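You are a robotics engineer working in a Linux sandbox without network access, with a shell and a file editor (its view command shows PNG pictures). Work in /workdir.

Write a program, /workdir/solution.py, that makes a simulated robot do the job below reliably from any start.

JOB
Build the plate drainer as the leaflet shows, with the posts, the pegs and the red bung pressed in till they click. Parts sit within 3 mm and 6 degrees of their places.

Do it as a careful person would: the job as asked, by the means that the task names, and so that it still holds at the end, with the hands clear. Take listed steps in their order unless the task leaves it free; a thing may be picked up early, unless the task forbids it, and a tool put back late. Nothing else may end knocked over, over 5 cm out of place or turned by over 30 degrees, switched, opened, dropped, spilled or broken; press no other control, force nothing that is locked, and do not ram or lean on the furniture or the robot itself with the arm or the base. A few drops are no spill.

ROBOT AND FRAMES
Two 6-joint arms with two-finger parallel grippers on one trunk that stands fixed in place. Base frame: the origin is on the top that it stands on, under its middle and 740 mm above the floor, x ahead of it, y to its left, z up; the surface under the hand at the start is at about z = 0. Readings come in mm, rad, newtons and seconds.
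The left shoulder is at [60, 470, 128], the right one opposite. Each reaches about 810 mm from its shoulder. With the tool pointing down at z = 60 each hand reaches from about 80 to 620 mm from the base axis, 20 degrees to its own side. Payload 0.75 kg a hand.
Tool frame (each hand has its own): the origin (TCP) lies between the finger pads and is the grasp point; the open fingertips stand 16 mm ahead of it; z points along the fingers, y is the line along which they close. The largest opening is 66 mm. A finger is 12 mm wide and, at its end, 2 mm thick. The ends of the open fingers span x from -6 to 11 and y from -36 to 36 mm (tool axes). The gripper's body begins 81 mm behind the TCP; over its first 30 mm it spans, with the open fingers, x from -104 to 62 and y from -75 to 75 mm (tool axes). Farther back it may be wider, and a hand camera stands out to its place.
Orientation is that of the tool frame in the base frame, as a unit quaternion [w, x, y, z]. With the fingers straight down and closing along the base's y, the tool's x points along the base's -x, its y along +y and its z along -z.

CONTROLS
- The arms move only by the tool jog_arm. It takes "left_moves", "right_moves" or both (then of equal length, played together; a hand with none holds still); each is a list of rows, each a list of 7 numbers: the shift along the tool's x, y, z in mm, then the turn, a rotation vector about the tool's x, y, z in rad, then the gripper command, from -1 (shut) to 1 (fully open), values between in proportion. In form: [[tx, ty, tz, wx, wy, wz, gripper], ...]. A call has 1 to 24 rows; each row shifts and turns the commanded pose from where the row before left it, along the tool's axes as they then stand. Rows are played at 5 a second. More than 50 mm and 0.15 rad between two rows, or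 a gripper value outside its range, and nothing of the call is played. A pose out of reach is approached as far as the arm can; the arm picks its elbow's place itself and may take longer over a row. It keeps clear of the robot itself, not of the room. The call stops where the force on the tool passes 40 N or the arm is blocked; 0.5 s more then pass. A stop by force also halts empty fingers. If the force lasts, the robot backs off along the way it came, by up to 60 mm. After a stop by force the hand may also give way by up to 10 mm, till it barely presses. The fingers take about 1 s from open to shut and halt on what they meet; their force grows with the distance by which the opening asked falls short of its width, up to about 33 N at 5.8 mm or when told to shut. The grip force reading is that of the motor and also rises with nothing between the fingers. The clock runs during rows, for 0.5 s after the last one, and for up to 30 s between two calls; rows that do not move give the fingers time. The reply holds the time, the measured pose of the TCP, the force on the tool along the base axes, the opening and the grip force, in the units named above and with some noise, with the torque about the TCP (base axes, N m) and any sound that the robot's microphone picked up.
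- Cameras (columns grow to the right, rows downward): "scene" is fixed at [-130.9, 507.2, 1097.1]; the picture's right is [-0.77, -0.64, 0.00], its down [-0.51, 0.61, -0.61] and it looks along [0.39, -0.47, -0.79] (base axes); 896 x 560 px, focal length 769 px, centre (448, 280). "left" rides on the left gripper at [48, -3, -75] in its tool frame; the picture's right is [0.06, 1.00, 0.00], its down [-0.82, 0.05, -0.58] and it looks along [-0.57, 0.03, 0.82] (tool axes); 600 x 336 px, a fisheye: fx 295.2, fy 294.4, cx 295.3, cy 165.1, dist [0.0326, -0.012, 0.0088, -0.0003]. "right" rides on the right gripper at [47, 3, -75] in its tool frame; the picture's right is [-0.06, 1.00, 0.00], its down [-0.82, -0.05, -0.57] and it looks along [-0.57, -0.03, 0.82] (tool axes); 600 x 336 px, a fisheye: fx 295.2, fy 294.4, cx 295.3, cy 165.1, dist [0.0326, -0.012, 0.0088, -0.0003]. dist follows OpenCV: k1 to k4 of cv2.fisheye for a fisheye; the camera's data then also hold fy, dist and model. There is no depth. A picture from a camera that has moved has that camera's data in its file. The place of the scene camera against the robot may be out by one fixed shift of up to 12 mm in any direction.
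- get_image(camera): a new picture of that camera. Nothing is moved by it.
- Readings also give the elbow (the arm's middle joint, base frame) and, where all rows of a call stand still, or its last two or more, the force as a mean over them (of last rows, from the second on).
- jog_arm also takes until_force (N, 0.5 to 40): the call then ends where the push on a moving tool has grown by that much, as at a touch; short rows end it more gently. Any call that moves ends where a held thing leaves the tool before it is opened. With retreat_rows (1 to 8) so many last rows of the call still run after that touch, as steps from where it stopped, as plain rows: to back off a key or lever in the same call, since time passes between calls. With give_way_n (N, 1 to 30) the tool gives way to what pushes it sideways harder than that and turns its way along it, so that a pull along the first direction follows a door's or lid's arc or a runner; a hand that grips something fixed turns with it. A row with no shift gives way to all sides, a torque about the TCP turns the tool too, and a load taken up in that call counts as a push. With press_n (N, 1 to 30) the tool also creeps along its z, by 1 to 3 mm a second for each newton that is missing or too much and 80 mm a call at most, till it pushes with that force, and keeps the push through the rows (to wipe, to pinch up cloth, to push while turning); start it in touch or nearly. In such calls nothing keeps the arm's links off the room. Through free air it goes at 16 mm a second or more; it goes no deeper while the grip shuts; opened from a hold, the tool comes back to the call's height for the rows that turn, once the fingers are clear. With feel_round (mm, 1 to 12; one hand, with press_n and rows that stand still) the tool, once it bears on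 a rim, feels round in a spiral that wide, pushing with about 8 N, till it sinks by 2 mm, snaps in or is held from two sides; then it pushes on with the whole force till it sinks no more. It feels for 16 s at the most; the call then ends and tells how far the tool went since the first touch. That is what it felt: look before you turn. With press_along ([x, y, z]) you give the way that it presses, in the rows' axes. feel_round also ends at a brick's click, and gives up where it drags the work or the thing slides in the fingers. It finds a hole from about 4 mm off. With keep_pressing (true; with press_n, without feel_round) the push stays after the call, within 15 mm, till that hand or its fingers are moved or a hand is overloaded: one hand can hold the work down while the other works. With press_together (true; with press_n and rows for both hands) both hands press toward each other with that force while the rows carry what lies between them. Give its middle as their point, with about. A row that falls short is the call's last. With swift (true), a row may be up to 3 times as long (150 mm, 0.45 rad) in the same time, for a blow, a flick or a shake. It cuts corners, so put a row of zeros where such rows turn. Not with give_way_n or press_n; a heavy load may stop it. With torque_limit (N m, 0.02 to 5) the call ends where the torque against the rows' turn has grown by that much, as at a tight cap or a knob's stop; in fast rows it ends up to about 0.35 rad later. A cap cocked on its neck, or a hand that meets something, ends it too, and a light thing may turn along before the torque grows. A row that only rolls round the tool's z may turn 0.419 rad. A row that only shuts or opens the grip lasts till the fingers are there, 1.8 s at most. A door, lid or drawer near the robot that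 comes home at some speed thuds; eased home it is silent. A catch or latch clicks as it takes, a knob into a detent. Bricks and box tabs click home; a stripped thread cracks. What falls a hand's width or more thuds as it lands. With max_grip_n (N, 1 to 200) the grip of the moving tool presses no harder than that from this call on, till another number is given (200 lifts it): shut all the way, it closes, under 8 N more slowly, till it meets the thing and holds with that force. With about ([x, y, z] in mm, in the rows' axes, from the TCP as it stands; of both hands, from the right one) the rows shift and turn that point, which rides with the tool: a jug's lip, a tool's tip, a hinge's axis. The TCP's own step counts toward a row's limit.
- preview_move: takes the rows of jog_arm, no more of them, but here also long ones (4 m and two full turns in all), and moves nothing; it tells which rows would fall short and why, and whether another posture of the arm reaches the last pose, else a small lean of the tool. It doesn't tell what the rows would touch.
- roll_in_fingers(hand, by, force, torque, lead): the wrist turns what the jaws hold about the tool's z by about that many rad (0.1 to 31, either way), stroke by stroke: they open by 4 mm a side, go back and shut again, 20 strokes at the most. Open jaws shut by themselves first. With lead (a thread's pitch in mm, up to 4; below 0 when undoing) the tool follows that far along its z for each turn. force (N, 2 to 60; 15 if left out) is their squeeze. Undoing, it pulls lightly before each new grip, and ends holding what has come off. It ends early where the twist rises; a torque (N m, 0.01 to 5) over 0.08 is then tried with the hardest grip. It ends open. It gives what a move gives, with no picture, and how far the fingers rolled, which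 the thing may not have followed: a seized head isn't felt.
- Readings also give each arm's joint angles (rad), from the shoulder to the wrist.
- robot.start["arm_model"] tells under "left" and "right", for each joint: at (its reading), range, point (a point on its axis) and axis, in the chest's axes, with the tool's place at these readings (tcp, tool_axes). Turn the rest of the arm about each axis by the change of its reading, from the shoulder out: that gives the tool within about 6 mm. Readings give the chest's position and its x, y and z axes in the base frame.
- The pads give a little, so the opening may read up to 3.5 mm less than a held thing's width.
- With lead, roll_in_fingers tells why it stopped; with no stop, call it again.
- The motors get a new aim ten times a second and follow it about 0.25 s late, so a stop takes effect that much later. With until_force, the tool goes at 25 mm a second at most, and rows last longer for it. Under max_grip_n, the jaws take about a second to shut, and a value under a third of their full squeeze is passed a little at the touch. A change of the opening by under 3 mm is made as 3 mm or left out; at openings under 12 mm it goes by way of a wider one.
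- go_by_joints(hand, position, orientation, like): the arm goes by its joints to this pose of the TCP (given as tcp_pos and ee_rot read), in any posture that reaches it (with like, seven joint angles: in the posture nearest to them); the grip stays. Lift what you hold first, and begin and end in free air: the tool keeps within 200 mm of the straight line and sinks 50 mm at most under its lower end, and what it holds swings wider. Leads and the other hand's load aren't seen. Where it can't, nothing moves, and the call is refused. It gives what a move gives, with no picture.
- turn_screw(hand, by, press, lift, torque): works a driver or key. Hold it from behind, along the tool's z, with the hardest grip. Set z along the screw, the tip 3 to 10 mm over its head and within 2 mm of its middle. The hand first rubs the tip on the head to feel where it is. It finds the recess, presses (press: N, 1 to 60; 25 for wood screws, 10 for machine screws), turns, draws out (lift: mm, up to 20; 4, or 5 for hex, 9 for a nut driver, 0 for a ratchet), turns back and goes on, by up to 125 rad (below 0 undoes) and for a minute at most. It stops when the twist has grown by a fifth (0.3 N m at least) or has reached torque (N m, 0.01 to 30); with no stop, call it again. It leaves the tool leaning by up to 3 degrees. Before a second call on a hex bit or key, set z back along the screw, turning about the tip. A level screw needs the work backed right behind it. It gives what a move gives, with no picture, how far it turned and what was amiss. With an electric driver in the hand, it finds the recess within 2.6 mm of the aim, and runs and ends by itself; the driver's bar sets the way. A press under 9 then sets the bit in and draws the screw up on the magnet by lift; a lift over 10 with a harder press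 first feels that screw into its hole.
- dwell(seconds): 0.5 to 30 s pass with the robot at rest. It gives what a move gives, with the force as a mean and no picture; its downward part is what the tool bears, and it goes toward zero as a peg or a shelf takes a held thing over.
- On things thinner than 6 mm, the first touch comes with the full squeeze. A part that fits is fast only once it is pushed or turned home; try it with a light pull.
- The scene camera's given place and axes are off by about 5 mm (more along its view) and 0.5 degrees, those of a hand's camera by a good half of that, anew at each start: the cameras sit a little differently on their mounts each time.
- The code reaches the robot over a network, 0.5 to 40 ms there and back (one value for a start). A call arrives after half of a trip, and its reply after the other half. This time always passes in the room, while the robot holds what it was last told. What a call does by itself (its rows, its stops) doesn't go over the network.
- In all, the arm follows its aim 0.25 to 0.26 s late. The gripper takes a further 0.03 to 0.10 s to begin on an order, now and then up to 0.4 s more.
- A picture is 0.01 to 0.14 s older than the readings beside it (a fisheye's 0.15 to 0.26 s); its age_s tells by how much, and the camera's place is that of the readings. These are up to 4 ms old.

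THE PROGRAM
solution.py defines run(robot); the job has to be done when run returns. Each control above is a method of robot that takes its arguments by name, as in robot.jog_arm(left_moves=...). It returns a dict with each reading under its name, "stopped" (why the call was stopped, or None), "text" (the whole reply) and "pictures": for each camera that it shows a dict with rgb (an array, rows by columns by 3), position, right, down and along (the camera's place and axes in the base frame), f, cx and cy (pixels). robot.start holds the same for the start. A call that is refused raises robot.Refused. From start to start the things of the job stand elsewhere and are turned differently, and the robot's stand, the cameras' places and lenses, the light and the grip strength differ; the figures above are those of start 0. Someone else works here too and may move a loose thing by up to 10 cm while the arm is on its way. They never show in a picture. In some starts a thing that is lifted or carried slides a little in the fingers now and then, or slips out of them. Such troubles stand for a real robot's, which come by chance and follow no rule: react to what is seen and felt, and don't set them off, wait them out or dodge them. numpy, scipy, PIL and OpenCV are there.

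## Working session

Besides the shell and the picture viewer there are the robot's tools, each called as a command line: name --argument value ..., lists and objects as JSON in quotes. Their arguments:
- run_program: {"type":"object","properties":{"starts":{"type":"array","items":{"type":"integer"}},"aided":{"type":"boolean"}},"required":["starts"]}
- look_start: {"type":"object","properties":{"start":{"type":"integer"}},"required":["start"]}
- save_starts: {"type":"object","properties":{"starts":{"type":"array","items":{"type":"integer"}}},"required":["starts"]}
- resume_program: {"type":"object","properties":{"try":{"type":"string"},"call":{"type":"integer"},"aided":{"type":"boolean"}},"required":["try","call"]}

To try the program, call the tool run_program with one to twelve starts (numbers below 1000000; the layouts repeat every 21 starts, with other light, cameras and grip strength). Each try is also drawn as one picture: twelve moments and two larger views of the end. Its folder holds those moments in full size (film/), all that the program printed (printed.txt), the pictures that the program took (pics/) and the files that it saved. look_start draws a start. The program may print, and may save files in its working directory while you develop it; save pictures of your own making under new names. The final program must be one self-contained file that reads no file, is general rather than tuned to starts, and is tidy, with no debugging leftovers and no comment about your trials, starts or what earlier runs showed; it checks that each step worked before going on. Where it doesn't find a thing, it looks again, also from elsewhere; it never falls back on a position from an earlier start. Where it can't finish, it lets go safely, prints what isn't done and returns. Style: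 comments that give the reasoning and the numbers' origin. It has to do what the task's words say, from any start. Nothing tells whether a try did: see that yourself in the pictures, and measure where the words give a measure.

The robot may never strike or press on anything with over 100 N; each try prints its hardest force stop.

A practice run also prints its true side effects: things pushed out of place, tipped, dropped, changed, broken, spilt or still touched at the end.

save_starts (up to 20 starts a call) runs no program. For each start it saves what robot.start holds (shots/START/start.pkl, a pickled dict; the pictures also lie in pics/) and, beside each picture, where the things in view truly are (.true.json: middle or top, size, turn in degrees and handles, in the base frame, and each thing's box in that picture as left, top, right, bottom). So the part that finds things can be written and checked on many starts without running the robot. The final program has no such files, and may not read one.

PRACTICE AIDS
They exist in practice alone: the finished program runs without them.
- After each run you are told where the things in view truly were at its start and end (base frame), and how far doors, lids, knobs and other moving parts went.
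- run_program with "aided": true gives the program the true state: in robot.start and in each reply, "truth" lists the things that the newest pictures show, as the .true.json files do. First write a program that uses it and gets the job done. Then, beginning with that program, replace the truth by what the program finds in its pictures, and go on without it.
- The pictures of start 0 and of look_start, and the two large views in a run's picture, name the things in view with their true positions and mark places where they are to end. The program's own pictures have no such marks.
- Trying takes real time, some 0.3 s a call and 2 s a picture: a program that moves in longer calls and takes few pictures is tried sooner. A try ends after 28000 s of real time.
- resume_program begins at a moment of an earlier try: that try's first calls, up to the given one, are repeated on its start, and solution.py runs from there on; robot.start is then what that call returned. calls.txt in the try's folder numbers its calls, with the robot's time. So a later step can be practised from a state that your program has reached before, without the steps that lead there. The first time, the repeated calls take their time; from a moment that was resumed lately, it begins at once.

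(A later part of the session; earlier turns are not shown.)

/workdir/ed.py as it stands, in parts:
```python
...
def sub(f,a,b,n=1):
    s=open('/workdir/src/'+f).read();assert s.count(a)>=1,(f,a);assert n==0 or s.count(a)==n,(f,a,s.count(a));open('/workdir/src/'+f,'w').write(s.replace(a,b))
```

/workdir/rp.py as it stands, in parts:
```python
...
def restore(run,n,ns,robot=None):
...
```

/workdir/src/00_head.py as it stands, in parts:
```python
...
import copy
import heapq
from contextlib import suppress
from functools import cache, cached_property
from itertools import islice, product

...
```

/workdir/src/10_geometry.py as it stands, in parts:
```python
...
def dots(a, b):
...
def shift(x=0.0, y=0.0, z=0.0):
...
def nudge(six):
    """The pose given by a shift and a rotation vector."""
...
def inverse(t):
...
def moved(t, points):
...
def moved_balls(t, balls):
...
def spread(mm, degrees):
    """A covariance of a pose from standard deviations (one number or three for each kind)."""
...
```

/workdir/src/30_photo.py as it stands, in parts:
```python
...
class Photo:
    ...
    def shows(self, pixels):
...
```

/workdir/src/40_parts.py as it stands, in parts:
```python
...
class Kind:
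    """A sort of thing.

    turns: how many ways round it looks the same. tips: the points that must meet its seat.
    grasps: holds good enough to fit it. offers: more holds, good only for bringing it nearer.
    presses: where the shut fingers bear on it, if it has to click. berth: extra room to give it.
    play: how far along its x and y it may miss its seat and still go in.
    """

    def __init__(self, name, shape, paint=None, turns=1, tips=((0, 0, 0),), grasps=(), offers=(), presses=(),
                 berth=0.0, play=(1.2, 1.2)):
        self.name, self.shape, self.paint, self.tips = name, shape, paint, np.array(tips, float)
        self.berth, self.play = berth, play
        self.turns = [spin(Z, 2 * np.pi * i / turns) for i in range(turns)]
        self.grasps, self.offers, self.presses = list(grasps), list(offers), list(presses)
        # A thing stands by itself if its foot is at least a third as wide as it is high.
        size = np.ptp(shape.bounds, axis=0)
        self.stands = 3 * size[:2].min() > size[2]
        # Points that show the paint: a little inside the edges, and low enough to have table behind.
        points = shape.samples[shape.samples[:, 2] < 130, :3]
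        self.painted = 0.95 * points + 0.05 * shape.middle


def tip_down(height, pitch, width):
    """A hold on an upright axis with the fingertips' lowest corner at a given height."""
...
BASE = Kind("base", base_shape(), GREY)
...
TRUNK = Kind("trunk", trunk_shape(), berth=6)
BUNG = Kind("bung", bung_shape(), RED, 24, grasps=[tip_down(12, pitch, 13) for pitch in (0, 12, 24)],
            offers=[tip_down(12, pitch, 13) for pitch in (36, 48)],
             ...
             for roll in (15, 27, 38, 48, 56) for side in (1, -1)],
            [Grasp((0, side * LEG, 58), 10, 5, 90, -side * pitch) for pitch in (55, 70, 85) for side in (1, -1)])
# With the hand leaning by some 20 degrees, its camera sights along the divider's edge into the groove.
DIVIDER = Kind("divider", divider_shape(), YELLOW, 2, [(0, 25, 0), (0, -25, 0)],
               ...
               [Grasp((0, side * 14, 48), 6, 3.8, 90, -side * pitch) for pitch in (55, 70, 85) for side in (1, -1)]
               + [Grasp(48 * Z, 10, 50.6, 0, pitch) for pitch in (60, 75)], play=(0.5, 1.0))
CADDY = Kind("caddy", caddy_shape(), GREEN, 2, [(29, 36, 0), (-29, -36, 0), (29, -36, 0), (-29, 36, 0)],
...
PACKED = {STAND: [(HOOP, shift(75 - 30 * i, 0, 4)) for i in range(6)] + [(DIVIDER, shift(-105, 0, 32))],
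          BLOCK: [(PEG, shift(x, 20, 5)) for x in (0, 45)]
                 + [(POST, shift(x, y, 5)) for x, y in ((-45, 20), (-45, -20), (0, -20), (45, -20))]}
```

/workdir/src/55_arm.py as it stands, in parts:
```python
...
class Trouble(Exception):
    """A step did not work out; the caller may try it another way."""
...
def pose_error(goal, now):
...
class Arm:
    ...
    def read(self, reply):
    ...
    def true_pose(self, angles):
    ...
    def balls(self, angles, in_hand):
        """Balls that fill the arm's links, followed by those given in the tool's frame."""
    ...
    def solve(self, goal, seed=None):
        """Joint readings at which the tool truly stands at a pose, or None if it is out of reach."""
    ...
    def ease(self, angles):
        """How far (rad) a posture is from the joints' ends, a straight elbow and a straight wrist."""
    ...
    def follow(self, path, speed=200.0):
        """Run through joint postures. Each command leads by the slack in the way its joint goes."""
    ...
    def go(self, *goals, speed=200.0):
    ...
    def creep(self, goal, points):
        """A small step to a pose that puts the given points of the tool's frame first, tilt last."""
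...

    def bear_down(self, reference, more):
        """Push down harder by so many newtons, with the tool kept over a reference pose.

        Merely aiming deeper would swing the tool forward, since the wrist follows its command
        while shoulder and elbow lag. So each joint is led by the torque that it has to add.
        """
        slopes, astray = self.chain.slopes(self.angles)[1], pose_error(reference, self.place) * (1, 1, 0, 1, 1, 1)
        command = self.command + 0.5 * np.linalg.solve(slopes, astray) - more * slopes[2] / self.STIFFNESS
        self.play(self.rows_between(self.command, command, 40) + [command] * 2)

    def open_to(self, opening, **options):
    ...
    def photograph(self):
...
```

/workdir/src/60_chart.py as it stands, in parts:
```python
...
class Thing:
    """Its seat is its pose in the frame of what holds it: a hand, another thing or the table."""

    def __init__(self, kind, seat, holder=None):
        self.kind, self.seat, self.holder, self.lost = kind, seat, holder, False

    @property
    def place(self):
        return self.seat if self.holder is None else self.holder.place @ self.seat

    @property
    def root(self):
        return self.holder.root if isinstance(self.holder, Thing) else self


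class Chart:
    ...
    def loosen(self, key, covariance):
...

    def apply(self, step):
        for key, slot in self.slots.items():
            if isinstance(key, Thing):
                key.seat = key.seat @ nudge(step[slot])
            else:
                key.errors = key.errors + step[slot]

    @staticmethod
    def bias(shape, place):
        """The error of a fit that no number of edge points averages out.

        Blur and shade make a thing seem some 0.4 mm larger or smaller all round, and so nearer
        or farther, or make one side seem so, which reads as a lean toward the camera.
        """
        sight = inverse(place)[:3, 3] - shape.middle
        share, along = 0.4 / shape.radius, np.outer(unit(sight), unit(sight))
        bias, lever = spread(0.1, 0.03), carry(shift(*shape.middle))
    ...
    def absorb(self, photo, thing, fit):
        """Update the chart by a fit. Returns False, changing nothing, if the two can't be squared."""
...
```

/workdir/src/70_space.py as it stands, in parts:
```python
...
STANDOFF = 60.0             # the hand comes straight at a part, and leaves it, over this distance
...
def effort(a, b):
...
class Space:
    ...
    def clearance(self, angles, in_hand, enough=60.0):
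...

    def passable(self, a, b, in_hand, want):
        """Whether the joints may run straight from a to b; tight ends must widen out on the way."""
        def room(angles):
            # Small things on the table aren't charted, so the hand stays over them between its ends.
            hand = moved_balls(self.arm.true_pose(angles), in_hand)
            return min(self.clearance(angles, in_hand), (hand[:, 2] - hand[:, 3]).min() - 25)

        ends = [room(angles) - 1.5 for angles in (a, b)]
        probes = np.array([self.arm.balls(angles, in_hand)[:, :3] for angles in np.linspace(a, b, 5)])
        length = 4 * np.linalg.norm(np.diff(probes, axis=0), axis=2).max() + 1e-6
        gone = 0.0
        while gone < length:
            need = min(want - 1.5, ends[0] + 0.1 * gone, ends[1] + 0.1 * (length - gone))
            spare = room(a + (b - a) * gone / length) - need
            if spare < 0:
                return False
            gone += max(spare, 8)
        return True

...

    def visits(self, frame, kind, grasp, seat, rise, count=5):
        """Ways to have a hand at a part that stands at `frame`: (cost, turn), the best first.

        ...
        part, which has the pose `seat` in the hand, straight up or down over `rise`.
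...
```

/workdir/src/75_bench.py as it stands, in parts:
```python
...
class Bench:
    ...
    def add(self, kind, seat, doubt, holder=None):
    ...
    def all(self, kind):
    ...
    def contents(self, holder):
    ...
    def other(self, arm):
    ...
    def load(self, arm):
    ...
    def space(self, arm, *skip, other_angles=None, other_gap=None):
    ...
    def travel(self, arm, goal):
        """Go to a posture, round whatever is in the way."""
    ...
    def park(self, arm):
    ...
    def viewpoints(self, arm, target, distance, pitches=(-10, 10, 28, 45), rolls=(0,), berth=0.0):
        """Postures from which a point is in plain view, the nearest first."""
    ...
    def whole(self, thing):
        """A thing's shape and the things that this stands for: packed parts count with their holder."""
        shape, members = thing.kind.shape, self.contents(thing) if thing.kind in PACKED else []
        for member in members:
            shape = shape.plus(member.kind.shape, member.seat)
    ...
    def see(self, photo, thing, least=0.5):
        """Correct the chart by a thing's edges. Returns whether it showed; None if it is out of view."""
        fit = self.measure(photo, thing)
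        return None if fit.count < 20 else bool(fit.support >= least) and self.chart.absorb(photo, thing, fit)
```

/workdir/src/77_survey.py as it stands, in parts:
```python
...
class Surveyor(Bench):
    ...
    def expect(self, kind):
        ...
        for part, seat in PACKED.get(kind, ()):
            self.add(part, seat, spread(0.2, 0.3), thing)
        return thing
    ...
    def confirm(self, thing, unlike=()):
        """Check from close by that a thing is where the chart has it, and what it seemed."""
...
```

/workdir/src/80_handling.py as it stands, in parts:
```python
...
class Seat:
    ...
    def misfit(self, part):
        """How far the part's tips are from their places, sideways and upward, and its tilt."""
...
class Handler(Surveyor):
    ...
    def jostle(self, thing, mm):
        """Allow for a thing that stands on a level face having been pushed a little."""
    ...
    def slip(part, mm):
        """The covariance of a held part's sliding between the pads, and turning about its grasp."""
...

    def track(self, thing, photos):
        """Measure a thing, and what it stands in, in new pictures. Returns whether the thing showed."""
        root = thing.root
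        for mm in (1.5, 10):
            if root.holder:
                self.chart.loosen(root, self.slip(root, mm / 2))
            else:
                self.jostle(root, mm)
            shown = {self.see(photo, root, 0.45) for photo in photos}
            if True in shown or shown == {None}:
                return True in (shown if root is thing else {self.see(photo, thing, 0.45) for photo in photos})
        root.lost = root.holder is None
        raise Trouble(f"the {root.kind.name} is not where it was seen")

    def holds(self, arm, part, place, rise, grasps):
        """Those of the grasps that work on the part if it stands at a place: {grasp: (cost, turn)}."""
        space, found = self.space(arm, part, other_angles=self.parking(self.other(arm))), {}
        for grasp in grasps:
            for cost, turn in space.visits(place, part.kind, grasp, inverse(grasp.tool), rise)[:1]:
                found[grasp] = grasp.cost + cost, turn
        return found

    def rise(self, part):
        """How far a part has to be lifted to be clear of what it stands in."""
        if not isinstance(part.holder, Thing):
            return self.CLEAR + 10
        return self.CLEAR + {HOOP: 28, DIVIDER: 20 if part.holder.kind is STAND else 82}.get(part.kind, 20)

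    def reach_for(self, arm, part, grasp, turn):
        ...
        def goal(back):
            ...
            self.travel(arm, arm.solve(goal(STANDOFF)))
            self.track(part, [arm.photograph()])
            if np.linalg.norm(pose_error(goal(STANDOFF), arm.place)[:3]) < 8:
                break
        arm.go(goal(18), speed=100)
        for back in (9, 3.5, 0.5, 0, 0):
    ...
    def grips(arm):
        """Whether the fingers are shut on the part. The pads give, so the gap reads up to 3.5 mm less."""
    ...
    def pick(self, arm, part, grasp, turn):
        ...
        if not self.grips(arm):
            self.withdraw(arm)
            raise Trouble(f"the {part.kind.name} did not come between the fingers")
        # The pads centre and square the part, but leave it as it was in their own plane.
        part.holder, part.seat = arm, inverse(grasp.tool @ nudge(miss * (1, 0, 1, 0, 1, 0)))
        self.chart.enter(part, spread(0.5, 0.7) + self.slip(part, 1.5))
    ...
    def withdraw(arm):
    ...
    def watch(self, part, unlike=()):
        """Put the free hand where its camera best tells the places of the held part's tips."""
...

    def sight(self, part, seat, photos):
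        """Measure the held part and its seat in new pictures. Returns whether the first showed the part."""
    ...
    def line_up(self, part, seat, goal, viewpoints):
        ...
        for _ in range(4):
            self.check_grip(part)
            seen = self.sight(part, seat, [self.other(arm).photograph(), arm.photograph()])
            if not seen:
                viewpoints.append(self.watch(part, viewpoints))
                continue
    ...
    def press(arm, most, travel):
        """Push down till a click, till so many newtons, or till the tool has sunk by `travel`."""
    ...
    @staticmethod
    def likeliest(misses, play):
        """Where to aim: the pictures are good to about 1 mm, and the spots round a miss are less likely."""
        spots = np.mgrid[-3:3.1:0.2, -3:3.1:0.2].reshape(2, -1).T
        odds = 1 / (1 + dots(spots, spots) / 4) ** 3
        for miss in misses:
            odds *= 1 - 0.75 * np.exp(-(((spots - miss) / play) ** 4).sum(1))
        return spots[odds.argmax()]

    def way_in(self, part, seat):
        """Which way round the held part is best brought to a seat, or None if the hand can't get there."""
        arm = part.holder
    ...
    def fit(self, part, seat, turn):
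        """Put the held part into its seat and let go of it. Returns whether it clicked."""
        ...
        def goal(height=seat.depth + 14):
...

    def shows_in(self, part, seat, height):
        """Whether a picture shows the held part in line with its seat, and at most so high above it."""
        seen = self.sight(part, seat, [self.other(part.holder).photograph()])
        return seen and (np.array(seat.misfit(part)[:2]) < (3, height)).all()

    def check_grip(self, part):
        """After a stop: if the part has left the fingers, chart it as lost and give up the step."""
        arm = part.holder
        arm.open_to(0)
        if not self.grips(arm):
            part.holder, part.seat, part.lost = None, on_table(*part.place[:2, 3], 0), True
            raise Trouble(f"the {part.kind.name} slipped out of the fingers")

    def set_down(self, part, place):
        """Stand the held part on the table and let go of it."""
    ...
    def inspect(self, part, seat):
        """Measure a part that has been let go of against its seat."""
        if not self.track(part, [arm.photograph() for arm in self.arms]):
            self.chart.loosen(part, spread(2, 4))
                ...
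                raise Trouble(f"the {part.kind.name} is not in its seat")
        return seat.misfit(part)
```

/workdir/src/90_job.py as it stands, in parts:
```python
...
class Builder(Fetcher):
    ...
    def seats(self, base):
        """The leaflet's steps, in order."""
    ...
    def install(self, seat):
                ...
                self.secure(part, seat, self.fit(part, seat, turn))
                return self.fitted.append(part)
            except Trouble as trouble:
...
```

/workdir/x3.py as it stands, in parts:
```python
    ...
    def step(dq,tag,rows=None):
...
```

```bash
cd /workdir; cat > e.py <<'EOF'
import pickle,numpy as np
np.set_printoptions(suppress=True,linewidth=200,precision=1)
D=pickle.load(open('runs/016_start0/D.pkl','rb'))
for t in sorted({d[0] for d in D}):
    E=np.array([(d[2]-d[1])*1e3 for d in D if d[0]==t]);print(t,len(E),'rms',np.sqrt((E**2).mean(0)),'mean',E.mean(0))
for d in D[:15]:print(d[0],d[1]*1e3,d[2]*1e3)
for d in D[25:57]:print(d[0],d[2]*1e3)
EOF
python3 e.py
```

```text
all 20 rms [1.6 2.1 1.6 2.7 2.3 2.9] mean [ 0.2  0.7 -0.2 -0.6  0.6  0.8]
j0 16 rms [1.8 0.8 0.5 0.7 1.4 2.3] mean [ 0.3  0.5  0.2 -0.3  0.5  0.1]
j2 16 rms [0.6 0.3 2.1 0.6 2.1 2.4] mean [-0.2  0.2 -0.1  0.1 -0.1  0.4]
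j3 16 rms [0.8 0.3 1.1 4.  1.  2.2] mean [-0.3  0.1 -0.6  0.6  0.1 -0.7]
j4 16 rms [0.1 0.2 0.4 0.8 3.  1.6] mean [ 0.   0.1 -0.1 -0.3  0.4  0.2]
sh0 10 rms [1.7 2.9 2.2 3.2 2.6 3.4] mean [-0.1  0.2 -0.1  1.4 -1.4 -1.1]
sh1 10 rms [0.8 1.3 1.2 1.4 1.8 2.2] mean [ 0.1  0.3  0.  -0.2 -0.4  0.1]
sh2 10 rms [0.6 2.3 1.7 0.9 2.2 2.1] mean [ 0.2 -0.2  0.5 -0.2 -0.4 -0.9]
all [ 2.1 10.9  2.  -7.8  5.4  2.7] [ 0.7 11.6  2.6 -1.7  7.9 -1.2]
all [-3.2  9.5  2.2  1.8  0.2  3.3] [ 0.1 12.  -0.6 -4.   3.8 10. ]
sh0 [0. 7. 0. 0. 0. 0.] [-4.   3.3  4.3  7.8 -3.5 -6.9]
sh1 [0. 7. 0. 0. 0. 0.] [-0.2  6.6  0.6 -0.6  3.4 -0.3]
sh2 [0. 7. 0. 0. 0. 0.] [ 0.4 10.6 -0.8 -1.8  1.9  1.9]
all [-4.4  5.  -2.9  3.6  0.2 -1.8] [-1.9  7.7 -5.3 -0.4 -0.  -0.1]
all [-4.7  4.5  0.  -1.7  7.8  6. ] [-4.9  4.7 -0.8 -2.5  9.6  5.3]
sh0 [0. 7. 0. 0. 0. 0.] [-0.5  2.4 -0.1 -0.6 -0.4 -0.3]
sh1 [0. 7. 0. 0. 0. 0.] [ 0.1  8.5 -0.4 -0.1  0.1  6.2]
sh2 [0. 7. 0. 0. 0. 0.] [ 0.7  8.2 -0.1  0.2  0.2 -2.3]
all [-16.3  -5.3  -1.   -2.5   1.3   1.3] [-15.5  -7.7   0.3  -5.2   1.9  -0.3]
all [12.7 -0.7 -2.3 12.3  3.9  4. ] [14.  -3.4 -3.4 10.3  5.8  7.1]
sh0 [0. 7. 0. 0. 0. 0.] [ 0.2 10.7 -0.4  5.6 -0.6  0.7]
sh1 [0. 7. 0. 0. 0. 0.] [ 0.5  6.7  0.   0.4  0.2 -0.5]
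sh2 [0. 7. 0. 0. 0. 0.] [-0.4  3.6 -0.1  0.2 -4.2 -2.1]
j0 [ 0.3  2.3  1.4 -0.3 -1.6 -2.3]
j0 [ 3.   0.4  0.2  0.5 -0.1  0.7]
j0 [ 0.3  0.1 -0.1 -0.6  2.9  1.2]
j0 [-4.1 -0.1  0.2  0.2  0.3 -1.4]
j0 [ 1.6  0.1 -0.1 -0.   0.3  1.5]
j0 [ 2.6  0.1  0.5 -0.  -0.1  2. ]
j0 [-2.1  1.1 -0.1  0.1  0.3 -2.1]
j0 [-2.7  0.1 -0.8 -1.3  3.1 -1.4]
j2 [-0.1  0.1  0.2 -0.6  0.4  5.6]
j2 [-0.3  0.3  0.3  0.4  0.2  0.5]
j2 [ 0.3 -0.2  0.1 -0.2  0.2 -0.4]
j2 [-0.   0.5 -1.3 -0.1  0.4  0.1]
j2 [ 0.3 -0.2  3.2  0.4 -4.8 -6. ]
j2 [ 0.1  0.1  0.3 -0.4  0.2  0. ]
j2 [-0.5  0.4 -4.7  0.5  5.9  0.6]
j2 [ 0.   0.1 -1.  -0.4 -2.2  3.3]
j3 [ 0.   0.1 -0.3  0.1 -0.1  0. ]
j3 [-2.6 -0.2  0.6 10.3  0.1 -5.3]
j3 [ 0.1  0.5 -1.1 -0.1  0.4  0.1]
j3 [ 0.5  0.2 -3.9 -8.3  1.8  1.5]
j3 [-0.1 -0.  -0.9 -0.5  0.8  3.5]
j3 [-0.1  0.6 -0.5  9.2 -2.7 -4.6]
j3 [-0.1  0.1 -0.1 -0.  -0.1 -0. ]
j3 [-0.5 -0.4 -0.  -6.9 -0.1 -0.1]
j4 [ 0.4  0.  -0.1 -1.3 -0.1  0.2]
j4 [ 0.1  0.2 -0.3 -0.9  7.7  4.7]
j4 [-0.1 -0.2  0.4  0.5 -4.7 -3.8]
j4 [ 0.   0.2 -0.2  0.  -0.2  0. ]
j4 [-0.1  0.5 -0.4  0.   0.3 -0. ]
j4 [ 0.   0.1  0.1 -0.  -0.  -0. ]
j4 [0. 0. 0. 0. 0. 0.]
j4 [ 0.   0.3 -0.1  0.  -0.2 -0. ]
```

```bash
cd /workdir; cat > e.py <<'EOF'
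from ed import sub
import re
def between(f,a,b,new):
    s=open('/workdir/src/'+f).read();i=s.index(a);j=s.index(b,i);open('/workdir/src/'+f,'w').write(s[:i]+new+s[j:])
open('/workdir/ed.py','a').write('''def between(f,a,b,new):
    s=open('/workdir/src/'+f).read();assert s.count(a)==1,(f,a,s.count(a));i=s.index(a);j=s.index(b,i) if b else len(s);open('/workdir/src/'+f,'w').write(s[:i]+new+s[j:])
''')
between('70_space.py','    def passable(','    def visits(','''    def room(self, angles, in_hand):
        """The clearance on a journey: small things on the table aren't charted, so the hand stays over them."""
        hand = moved_balls(self.arm.true_pose(angles), in_hand)
        return min(self.clearance(angles, in_hand), (hand[:, 2] - hand[:, 3]).min() - 25)

    def passable(self, a, b, in_hand, want):
        """Whether the joints may run straight from a to b; tight ends must widen out on the way."""
        ends = [self.room(angles, in_hand) - 1.5 for angles in (a, b)]
        probes = np.array([self.arm.balls(angles, in_hand)[:, :3] for angles in np.linspace(a, b, 5)])
        length = 4 * np.linalg.norm(np.diff(probes, axis=0), axis=2).max() + 1e-6
        gone = 0.0
        while gone < length:
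            need = min(want - 1.5, ends[0] + 0.1 * gone, ends[1] + 0.1 * (length - gone))
            spare = self.room(a + (b - a) * gone / length, in_hand) - need
            if spare < 0:
                return False
            gone += max(spare, 8)
        return True

    def route(self, goal, in_hand, want):
        """A way to a posture, or None. Ways grow from both ends till they meet: first through
        higher and drawn-in postures, then through random ones near those reached so far."""
        start, arm, random = self.arm.angles, self.arm, np.random.default_rng(0)
        if self.passable(start, goal, in_hand, want):
            return [goal]
        anchors, trees = [start, goal, (start + goal) / 2], ([[start]], [[goal]])
        vias = [arm.solve(shift(z=rise) @ arm.true_pose(q), q) for q in anchors for rise in (50, 110, 170)]
        vias += [q - np.array([0, lean, 0, 0, 0, 0]) for q in anchors for lean in (0.15, 0.35)]
        vias = sorted((q for q in vias if q is not None), key=lambda q: effort(start, q) + effort(q, goal))
        strays = (tree[random.integers(len(tree))][-1] + random.normal((0, -0.1, -0.1, 0, 0, 0), 0.25)
                  for tree in trees * 150)
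        for via in chain(vias, strays):
            if arm.ease(via) < 0 or self.room(via, in_hand) < want:
                continue
            for tree in trees:
                for way in sorted(tree, key=lambda way: effort(way[-1], via))[:3]:
                    if self.passable(way[-1], via, in_hand, want):
                        tree.append(way + [via])
                        break
            if all(tree[-1][-1] is via for tree in trees):
                return self.shortened(trees[0][-1] + trees[1][-1][-2::-1], in_hand, want)
        return None

    def shortened(self, way, in_hand, want):
        """A way's postures after its first, less those that can be cut out."""
        if len(way) == 1:
            return []
        skip = next((i for i in range(len(way) - 1, 1, -1) if self.passable(way[0], way[i], in_hand, want)), 1)
        return [way[skip]] + self.shortened(way[skip:], in_hand, want)

''')
sub('00_head.py','import heapq\n','')
sub('00_head.py','import islice, product','import chain, islice, product')
sub('40_parts.py','''    play: how far along its x and y it may miss its seat and still go in.
''','''    play: how far along its x and y it may miss its seat and still go in.
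    slender: it skids or swings in the fingers if it is pushed against its seat's rim.
''')
sub('40_parts.py','''berth=0.0, play=(1.2, 1.2)):''','''berth=0.0, play=(1.4, 1.4), slender=False):''')
sub('40_parts.py','self.berth, self.play = berth, play','self.berth, self.play, self.slender = berth, play, slender')
sub('40_parts.py','''-side * pitch) for pitch in (55, 70, 85) for side in (1, -1)])
# With''','''-side * pitch) for pitch in (55, 70, 85) for side in (1, -1)],
            slender=True)
# With''')
sub('40_parts.py','play=(0.5, 1.0))','play=(0.6, 1.0), slender=True)')
sub('40_parts.py','tip_down(12, pitch, 13)','tip_down(13.5, pitch, 13)',2)
sub('60_chart.py','''    """Its seat is its pose in the frame of what holds it: a hand, another thing or the table."""

    def __init__(self, kind, seat, holder=None):
        self.kind, self.seat, self.holder, self.lost = kind, seat, holder, False
''','''    """Its seat is its pose in the frame of what holds it: a hand, another thing or the table.

    A thing that is fast sits in its holder with so little play that the two are seen as one.
    """

    def __init__(self, kind, seat, holder=None):
        self.kind, self.seat, self.holder, self.lost, self.fast = kind, seat, holder, False, False
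''')
sub('75_bench.py','''        """A thing's shape and the things that this stands for: packed parts count with their holder."""
        shape, members = thing.kind.shape, self.contents(thing) if thing.kind in PACKED else []
''','''        """A thing's shape with all that is fast in it, and the things that this stands for."""
        shape, members = thing.kind.shape, [member for member in self.contents(thing) if member.fast]
''')
sub('75_bench.py','''        return None if fit.count < 20 else bool(fit.support >= least) and self.chart.absorb(photo, thing, fit)''',
'''        if fit.count < max(20, len(thing.kind.shape.samples) / 16):
            return None
        return bool(fit.support >= least) and self.chart.absorb(photo, thing, fit)''')
sub('77_survey.py','self.add(part, seat, spread(0.2, 0.3), thing)','self.add(part, seat, spread(0.2, 0.3), thing).fast = True')
between('80_handling.py','    def track(','    def holds(','''    def track(self, thing, photos):
        """Measure a thing and what it stands in, which may have been pushed. Returns those that showed."""
        root = thing.root
        # The wider the search, the likelier a fit by chance, so the more support is asked for.
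        for mm, least in (1.5, 0.45), (10, 0.55):
            if root.holder:
                self.chart.loosen(root, self.slip(root, mm / 2))
            else:
                self.jostle(root, mm)
            shown = [(each, self.see(photo, each, least)) for each in dict.fromkeys([root, thing]) for photo in photos]
            if any(verdict for _, verdict in shown) or all(verdict is None for _, verdict in shown):
                break
        return {each for each, verdict in shown if verdict}

    def verify(self, thing):
        """A poor view proves nothing, so a thing counts as lost only after a look from close by."""
        if thing.root.holder:
            raise Trouble(f"the {thing.kind.name} does not show in the hand")
        if not self.confirm(thing):
            self.lose(thing, "is not where it was seen")

    @staticmethod
    def lose(thing, how):
        thing.holder, thing.seat, thing.lost, thing.fast = None, thing.place, True, False
        raise Trouble(f"the {thing.kind.name} {how}")

''')
sub('80_handling.py','''            self.track(part, [arm.photograph()])
            if np.linalg.norm(pose_error(goal(STANDOFF), arm.place)[:3]) < 8:
                break
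''','''            if not self.track(part, [arm.photograph()]):
                self.verify(part.root)
                self.park(self.other(arm))
                self.travel(arm, arm.solve(goal(STANDOFF)))
            if np.linalg.norm(pose_error(goal(STANDOFF), arm.place)[:3]) < 8:
                break
''')
sub('80_handling.py','''            self.withdraw(arm)
            raise Trouble(f"the {part.kind.name} did not come between the fingers")''','''            self.withdraw(arm)
            self.chart.loosen(part, spread(1.5, 2))
            self.verify(part)
            raise Trouble(f"the {part.kind.name} did not come between the fingers")''')
sub('80_handling.py','''        part.holder, part.seat = arm, inverse(grasp.tool @ nudge(miss * (1, 0, 1, 0, 1, 0)))''','''        part.holder, part.seat, part.fast = arm, inverse(grasp.tool @ nudge(miss * (1, 0, 1, 0, 1, 0))), False''')
between('80_handling.py','    def sight(','    @staticmethod\n    def press(','''    def sight(self, part, photos, slip):
        """Measure a held part that may have slid by about `slip` mm. Returns whether the first picture showed it."""
        for mm in (slip, 5):
            self.chart.loosen(part, self.slip(part, mm))
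            if self.see(photos[0], part, 0.45):
                for photo in photos[1:]:
                    self.see(photo, part, 0.45)
                return True
        return False

    def line_up(self, part, seat, goal, viewpoints):
        """Bring the held part to a pose over its seat, by both cameras. Returns whether they saw it."""
        arm, there = part.holder, False
        if seat.holder.holder:
            self.jostle(seat.holder, 0.5)
        for _ in range(4):
            self.check_grip(part)
            photos = [self.other(arm).photograph(), arm.photograph()]
            there, seen = self.track(seat.holder, photos) or there, self.sight(part, photos, 1)
            if not (there and seen):
                viewpoints.append(self.watch(part, viewpoints))
                continue
            tips = moved(part.seat, part.kind.tips)
            if abs(moved(arm.place, tips) - moved(goal(), tips))[:, :2].max() < 4:
                break
            arm.go(goal(), speed=60)
        if not there:
            self.lose(seat.holder.root, "is not where it was seen")
        return seen

    def lower(self, part, goal, seat, stop):
        """Lead the part's tips into a seat and on to `stop`. Returns where they got to, in the part's axes.

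        All steps go downward, so that the joints' friction, and with it the force read in free
        air, stays the same from one to the next: up to 4.5 N, while a touch reads 5.5 N or more.
        """
        arm, tips = part.holder, moved(part.seat, part.kind.tips)

        def miss():
            return moved(inverse(goal(0) @ part.seat) @ arm.place, tips) - part.kind.tips

        arm.prime(goal(seat.depth))
        for above in (13, 9, 6.5, 4.5, 3.2, 2.2, 1.5):
            if above < miss()[:, 2].mean() - seat.depth - 1 or above < 5:
                arm.creep(goal(seat.depth + above), tips)
            if (above < 5 and abs(miss()[:, :2]).max() < 0.5) or (above < 7 and arm.push > 6):
                break
        height = min(miss()[:, 2].mean(), seat.depth + 3)
        while height > stop:
            free, height = miss().mean(0), max(height - (2 if height > seat.throat - 2 else 6), stop)
            arm.creep(goal(height), tips)
            now = miss().mean(0)
            # The wrist is soft: a part that bears on the rim is pushed aside before much force shows.
            if part.kind.slender and now[2] > seat.throat - 10 and (arm.push > 5.5 or np.hypot(*now[:2]) > 3):
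                return np.r_[free[:2], seat.depth]
            if arm.push > 6 and height > stop:
                # A chamfer may yet lead it in; aiming deeper instead would push it aside.
                self.press(arm, 12, 2.5)
                height = miss()[:, 2].mean()
                if now[2] - height < 1.2 or arm.clicked:
                    return np.r_[free[:2], now[2]]
        return miss().mean(0)

''')
between('80_handling.py','    def likeliest(','    def way_in(','''    def likeliest(misses, play):
        """Where to aim. The pictures are good to about 0.8 mm, and the spots round a miss are less
        likely; but the arm's steps scatter as much, so one miss proves little."""
        spots = np.mgrid[-4:4.1:0.2, -4:4.1:0.2].transpose(1, 2, 0)
        odds = 1 / (1 + dots(spots, spots) / 4) ** 3
        for miss in misses:
            odds *= 1 - 0.75 * np.exp(-(((spots - miss) / play) ** 4).sum(2))
        return spots.reshape(-1, 2)[cv2.GaussianBlur(odds, (0, 0), 0.8 / 0.2).argmax()]

''')
sub('80_handling.py','''                self.check_grip(part)
            arm.go(shift(z=goal()[2, 3] - arm.place[2, 3]) @ arm.place, speed=60)
''','''                self.check_grip(part)
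            arm.go(shift(z=goal(seat.depth + 16)[2, 3] - arm.place[2, 3]) @ arm.place, speed=60)
            self.chart.loosen(part, self.slip(part, 1.5))
''')
between('80_handling.py','    def shows_in(','    def set_down(','''    def shows_in(self, part, seat, height):
        """Whether new pictures show the held part in line with its seat, and at most so high above it."""
        photos = [self.other(part.holder).photograph(), part.holder.photograph()]
        self.track(seat.holder, photos)
        # Beside a socket a tip is 10 mm off or more, beside the divider's groove 6 mm.
        return self.sight(part, photos, 2) and (np.array(seat.misfit(part)[:2]) < (2 + 2 * min(part.kind.play), height)).all()

    def check_grip(self, part):
        """If the part has left the fingers, chart it as lost and give up the step."""
        part.holder.open_to(0)
        if not self.grips(part.holder):
            self.lose(part, "slipped out of the fingers")

''')
between('80_handling.py','        if not self.track(part, [arm.photograph() for arm in self.arms]):','        return seat.misfit(part)','''        if part not in self.track(part, [arm.photograph() for arm in self.arms]):
            self.chart.loosen(part, spread(2, 4))
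            self.verify(part)
''')
sub('55_arm.py','''    def bear_down(''','''    def prime(self, goal):
        """Have the shoulder turn back now, if a pose needs that, and not in the middle of fine work."""
        angles = self.solve(goal, self.angles)
        if angles is not None and (angles - self.angles)[1] * self.way[1] <= 0:
            self.follow([self.angles + np.sign(angles - self.angles) * (0, 0.005, 0, 0, 0, 0)], 50)

    def bear_down(''')
sub('90_job.py','''                return self.fitted.append(part)''','''                part.fast = bool(part.kind.presses)
                return self.fitted.append(part)''')
EOF
python3 e.py; cat > e1.py <<'EOF'
from dv import *
import rp,dv
B=rp.restore('runs/015_start80',651,vars(dv))
for t in B.things:t.fast=False
arm=B.right;part=B.contents(arm)[0];base=B.all(BASE)[0]
seat=list(B.seats(base))[15]
turn=B.way_in(part,seat);g=seat.place@turn@shift(0,0,seat.depth+20)@inverse(part.seat);q=arm.solve(g)
sp=B.space(arm);L=B.load(arm)
for want in(16,8):
    t=time.time();r=sp.route(q,L,want);print(want,None if r is None else np.array(r),time.time()-t)
EOF
python3 e1.py; grep -n "chain" src/*.py | grep -v "self.chain\|arm.chain\|\.chain" 
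```

```text
16 [[ 0.74 -0.1   2.19  0.41  1.26 -0.72]
 [ 0.59 -0.28  1.83  0.03  1.24  0.65]
 [ 0.64  0.51  1.06  0.03  1.57  2.22]] 0.5838768482208252
8 [[ 0.74 -0.1   2.19  0.41  1.26 -0.72]
 [ 0.59 -0.28  1.83  0.03  1.24  0.65]
 [ 0.64  0.51  1.06  0.03  1.57  2.22]] 0.5431973934173584
src/00_head.py:6:from itertools import chain, islice, product
src/70_space.py:100:        for via in chain(vias, strays):
```

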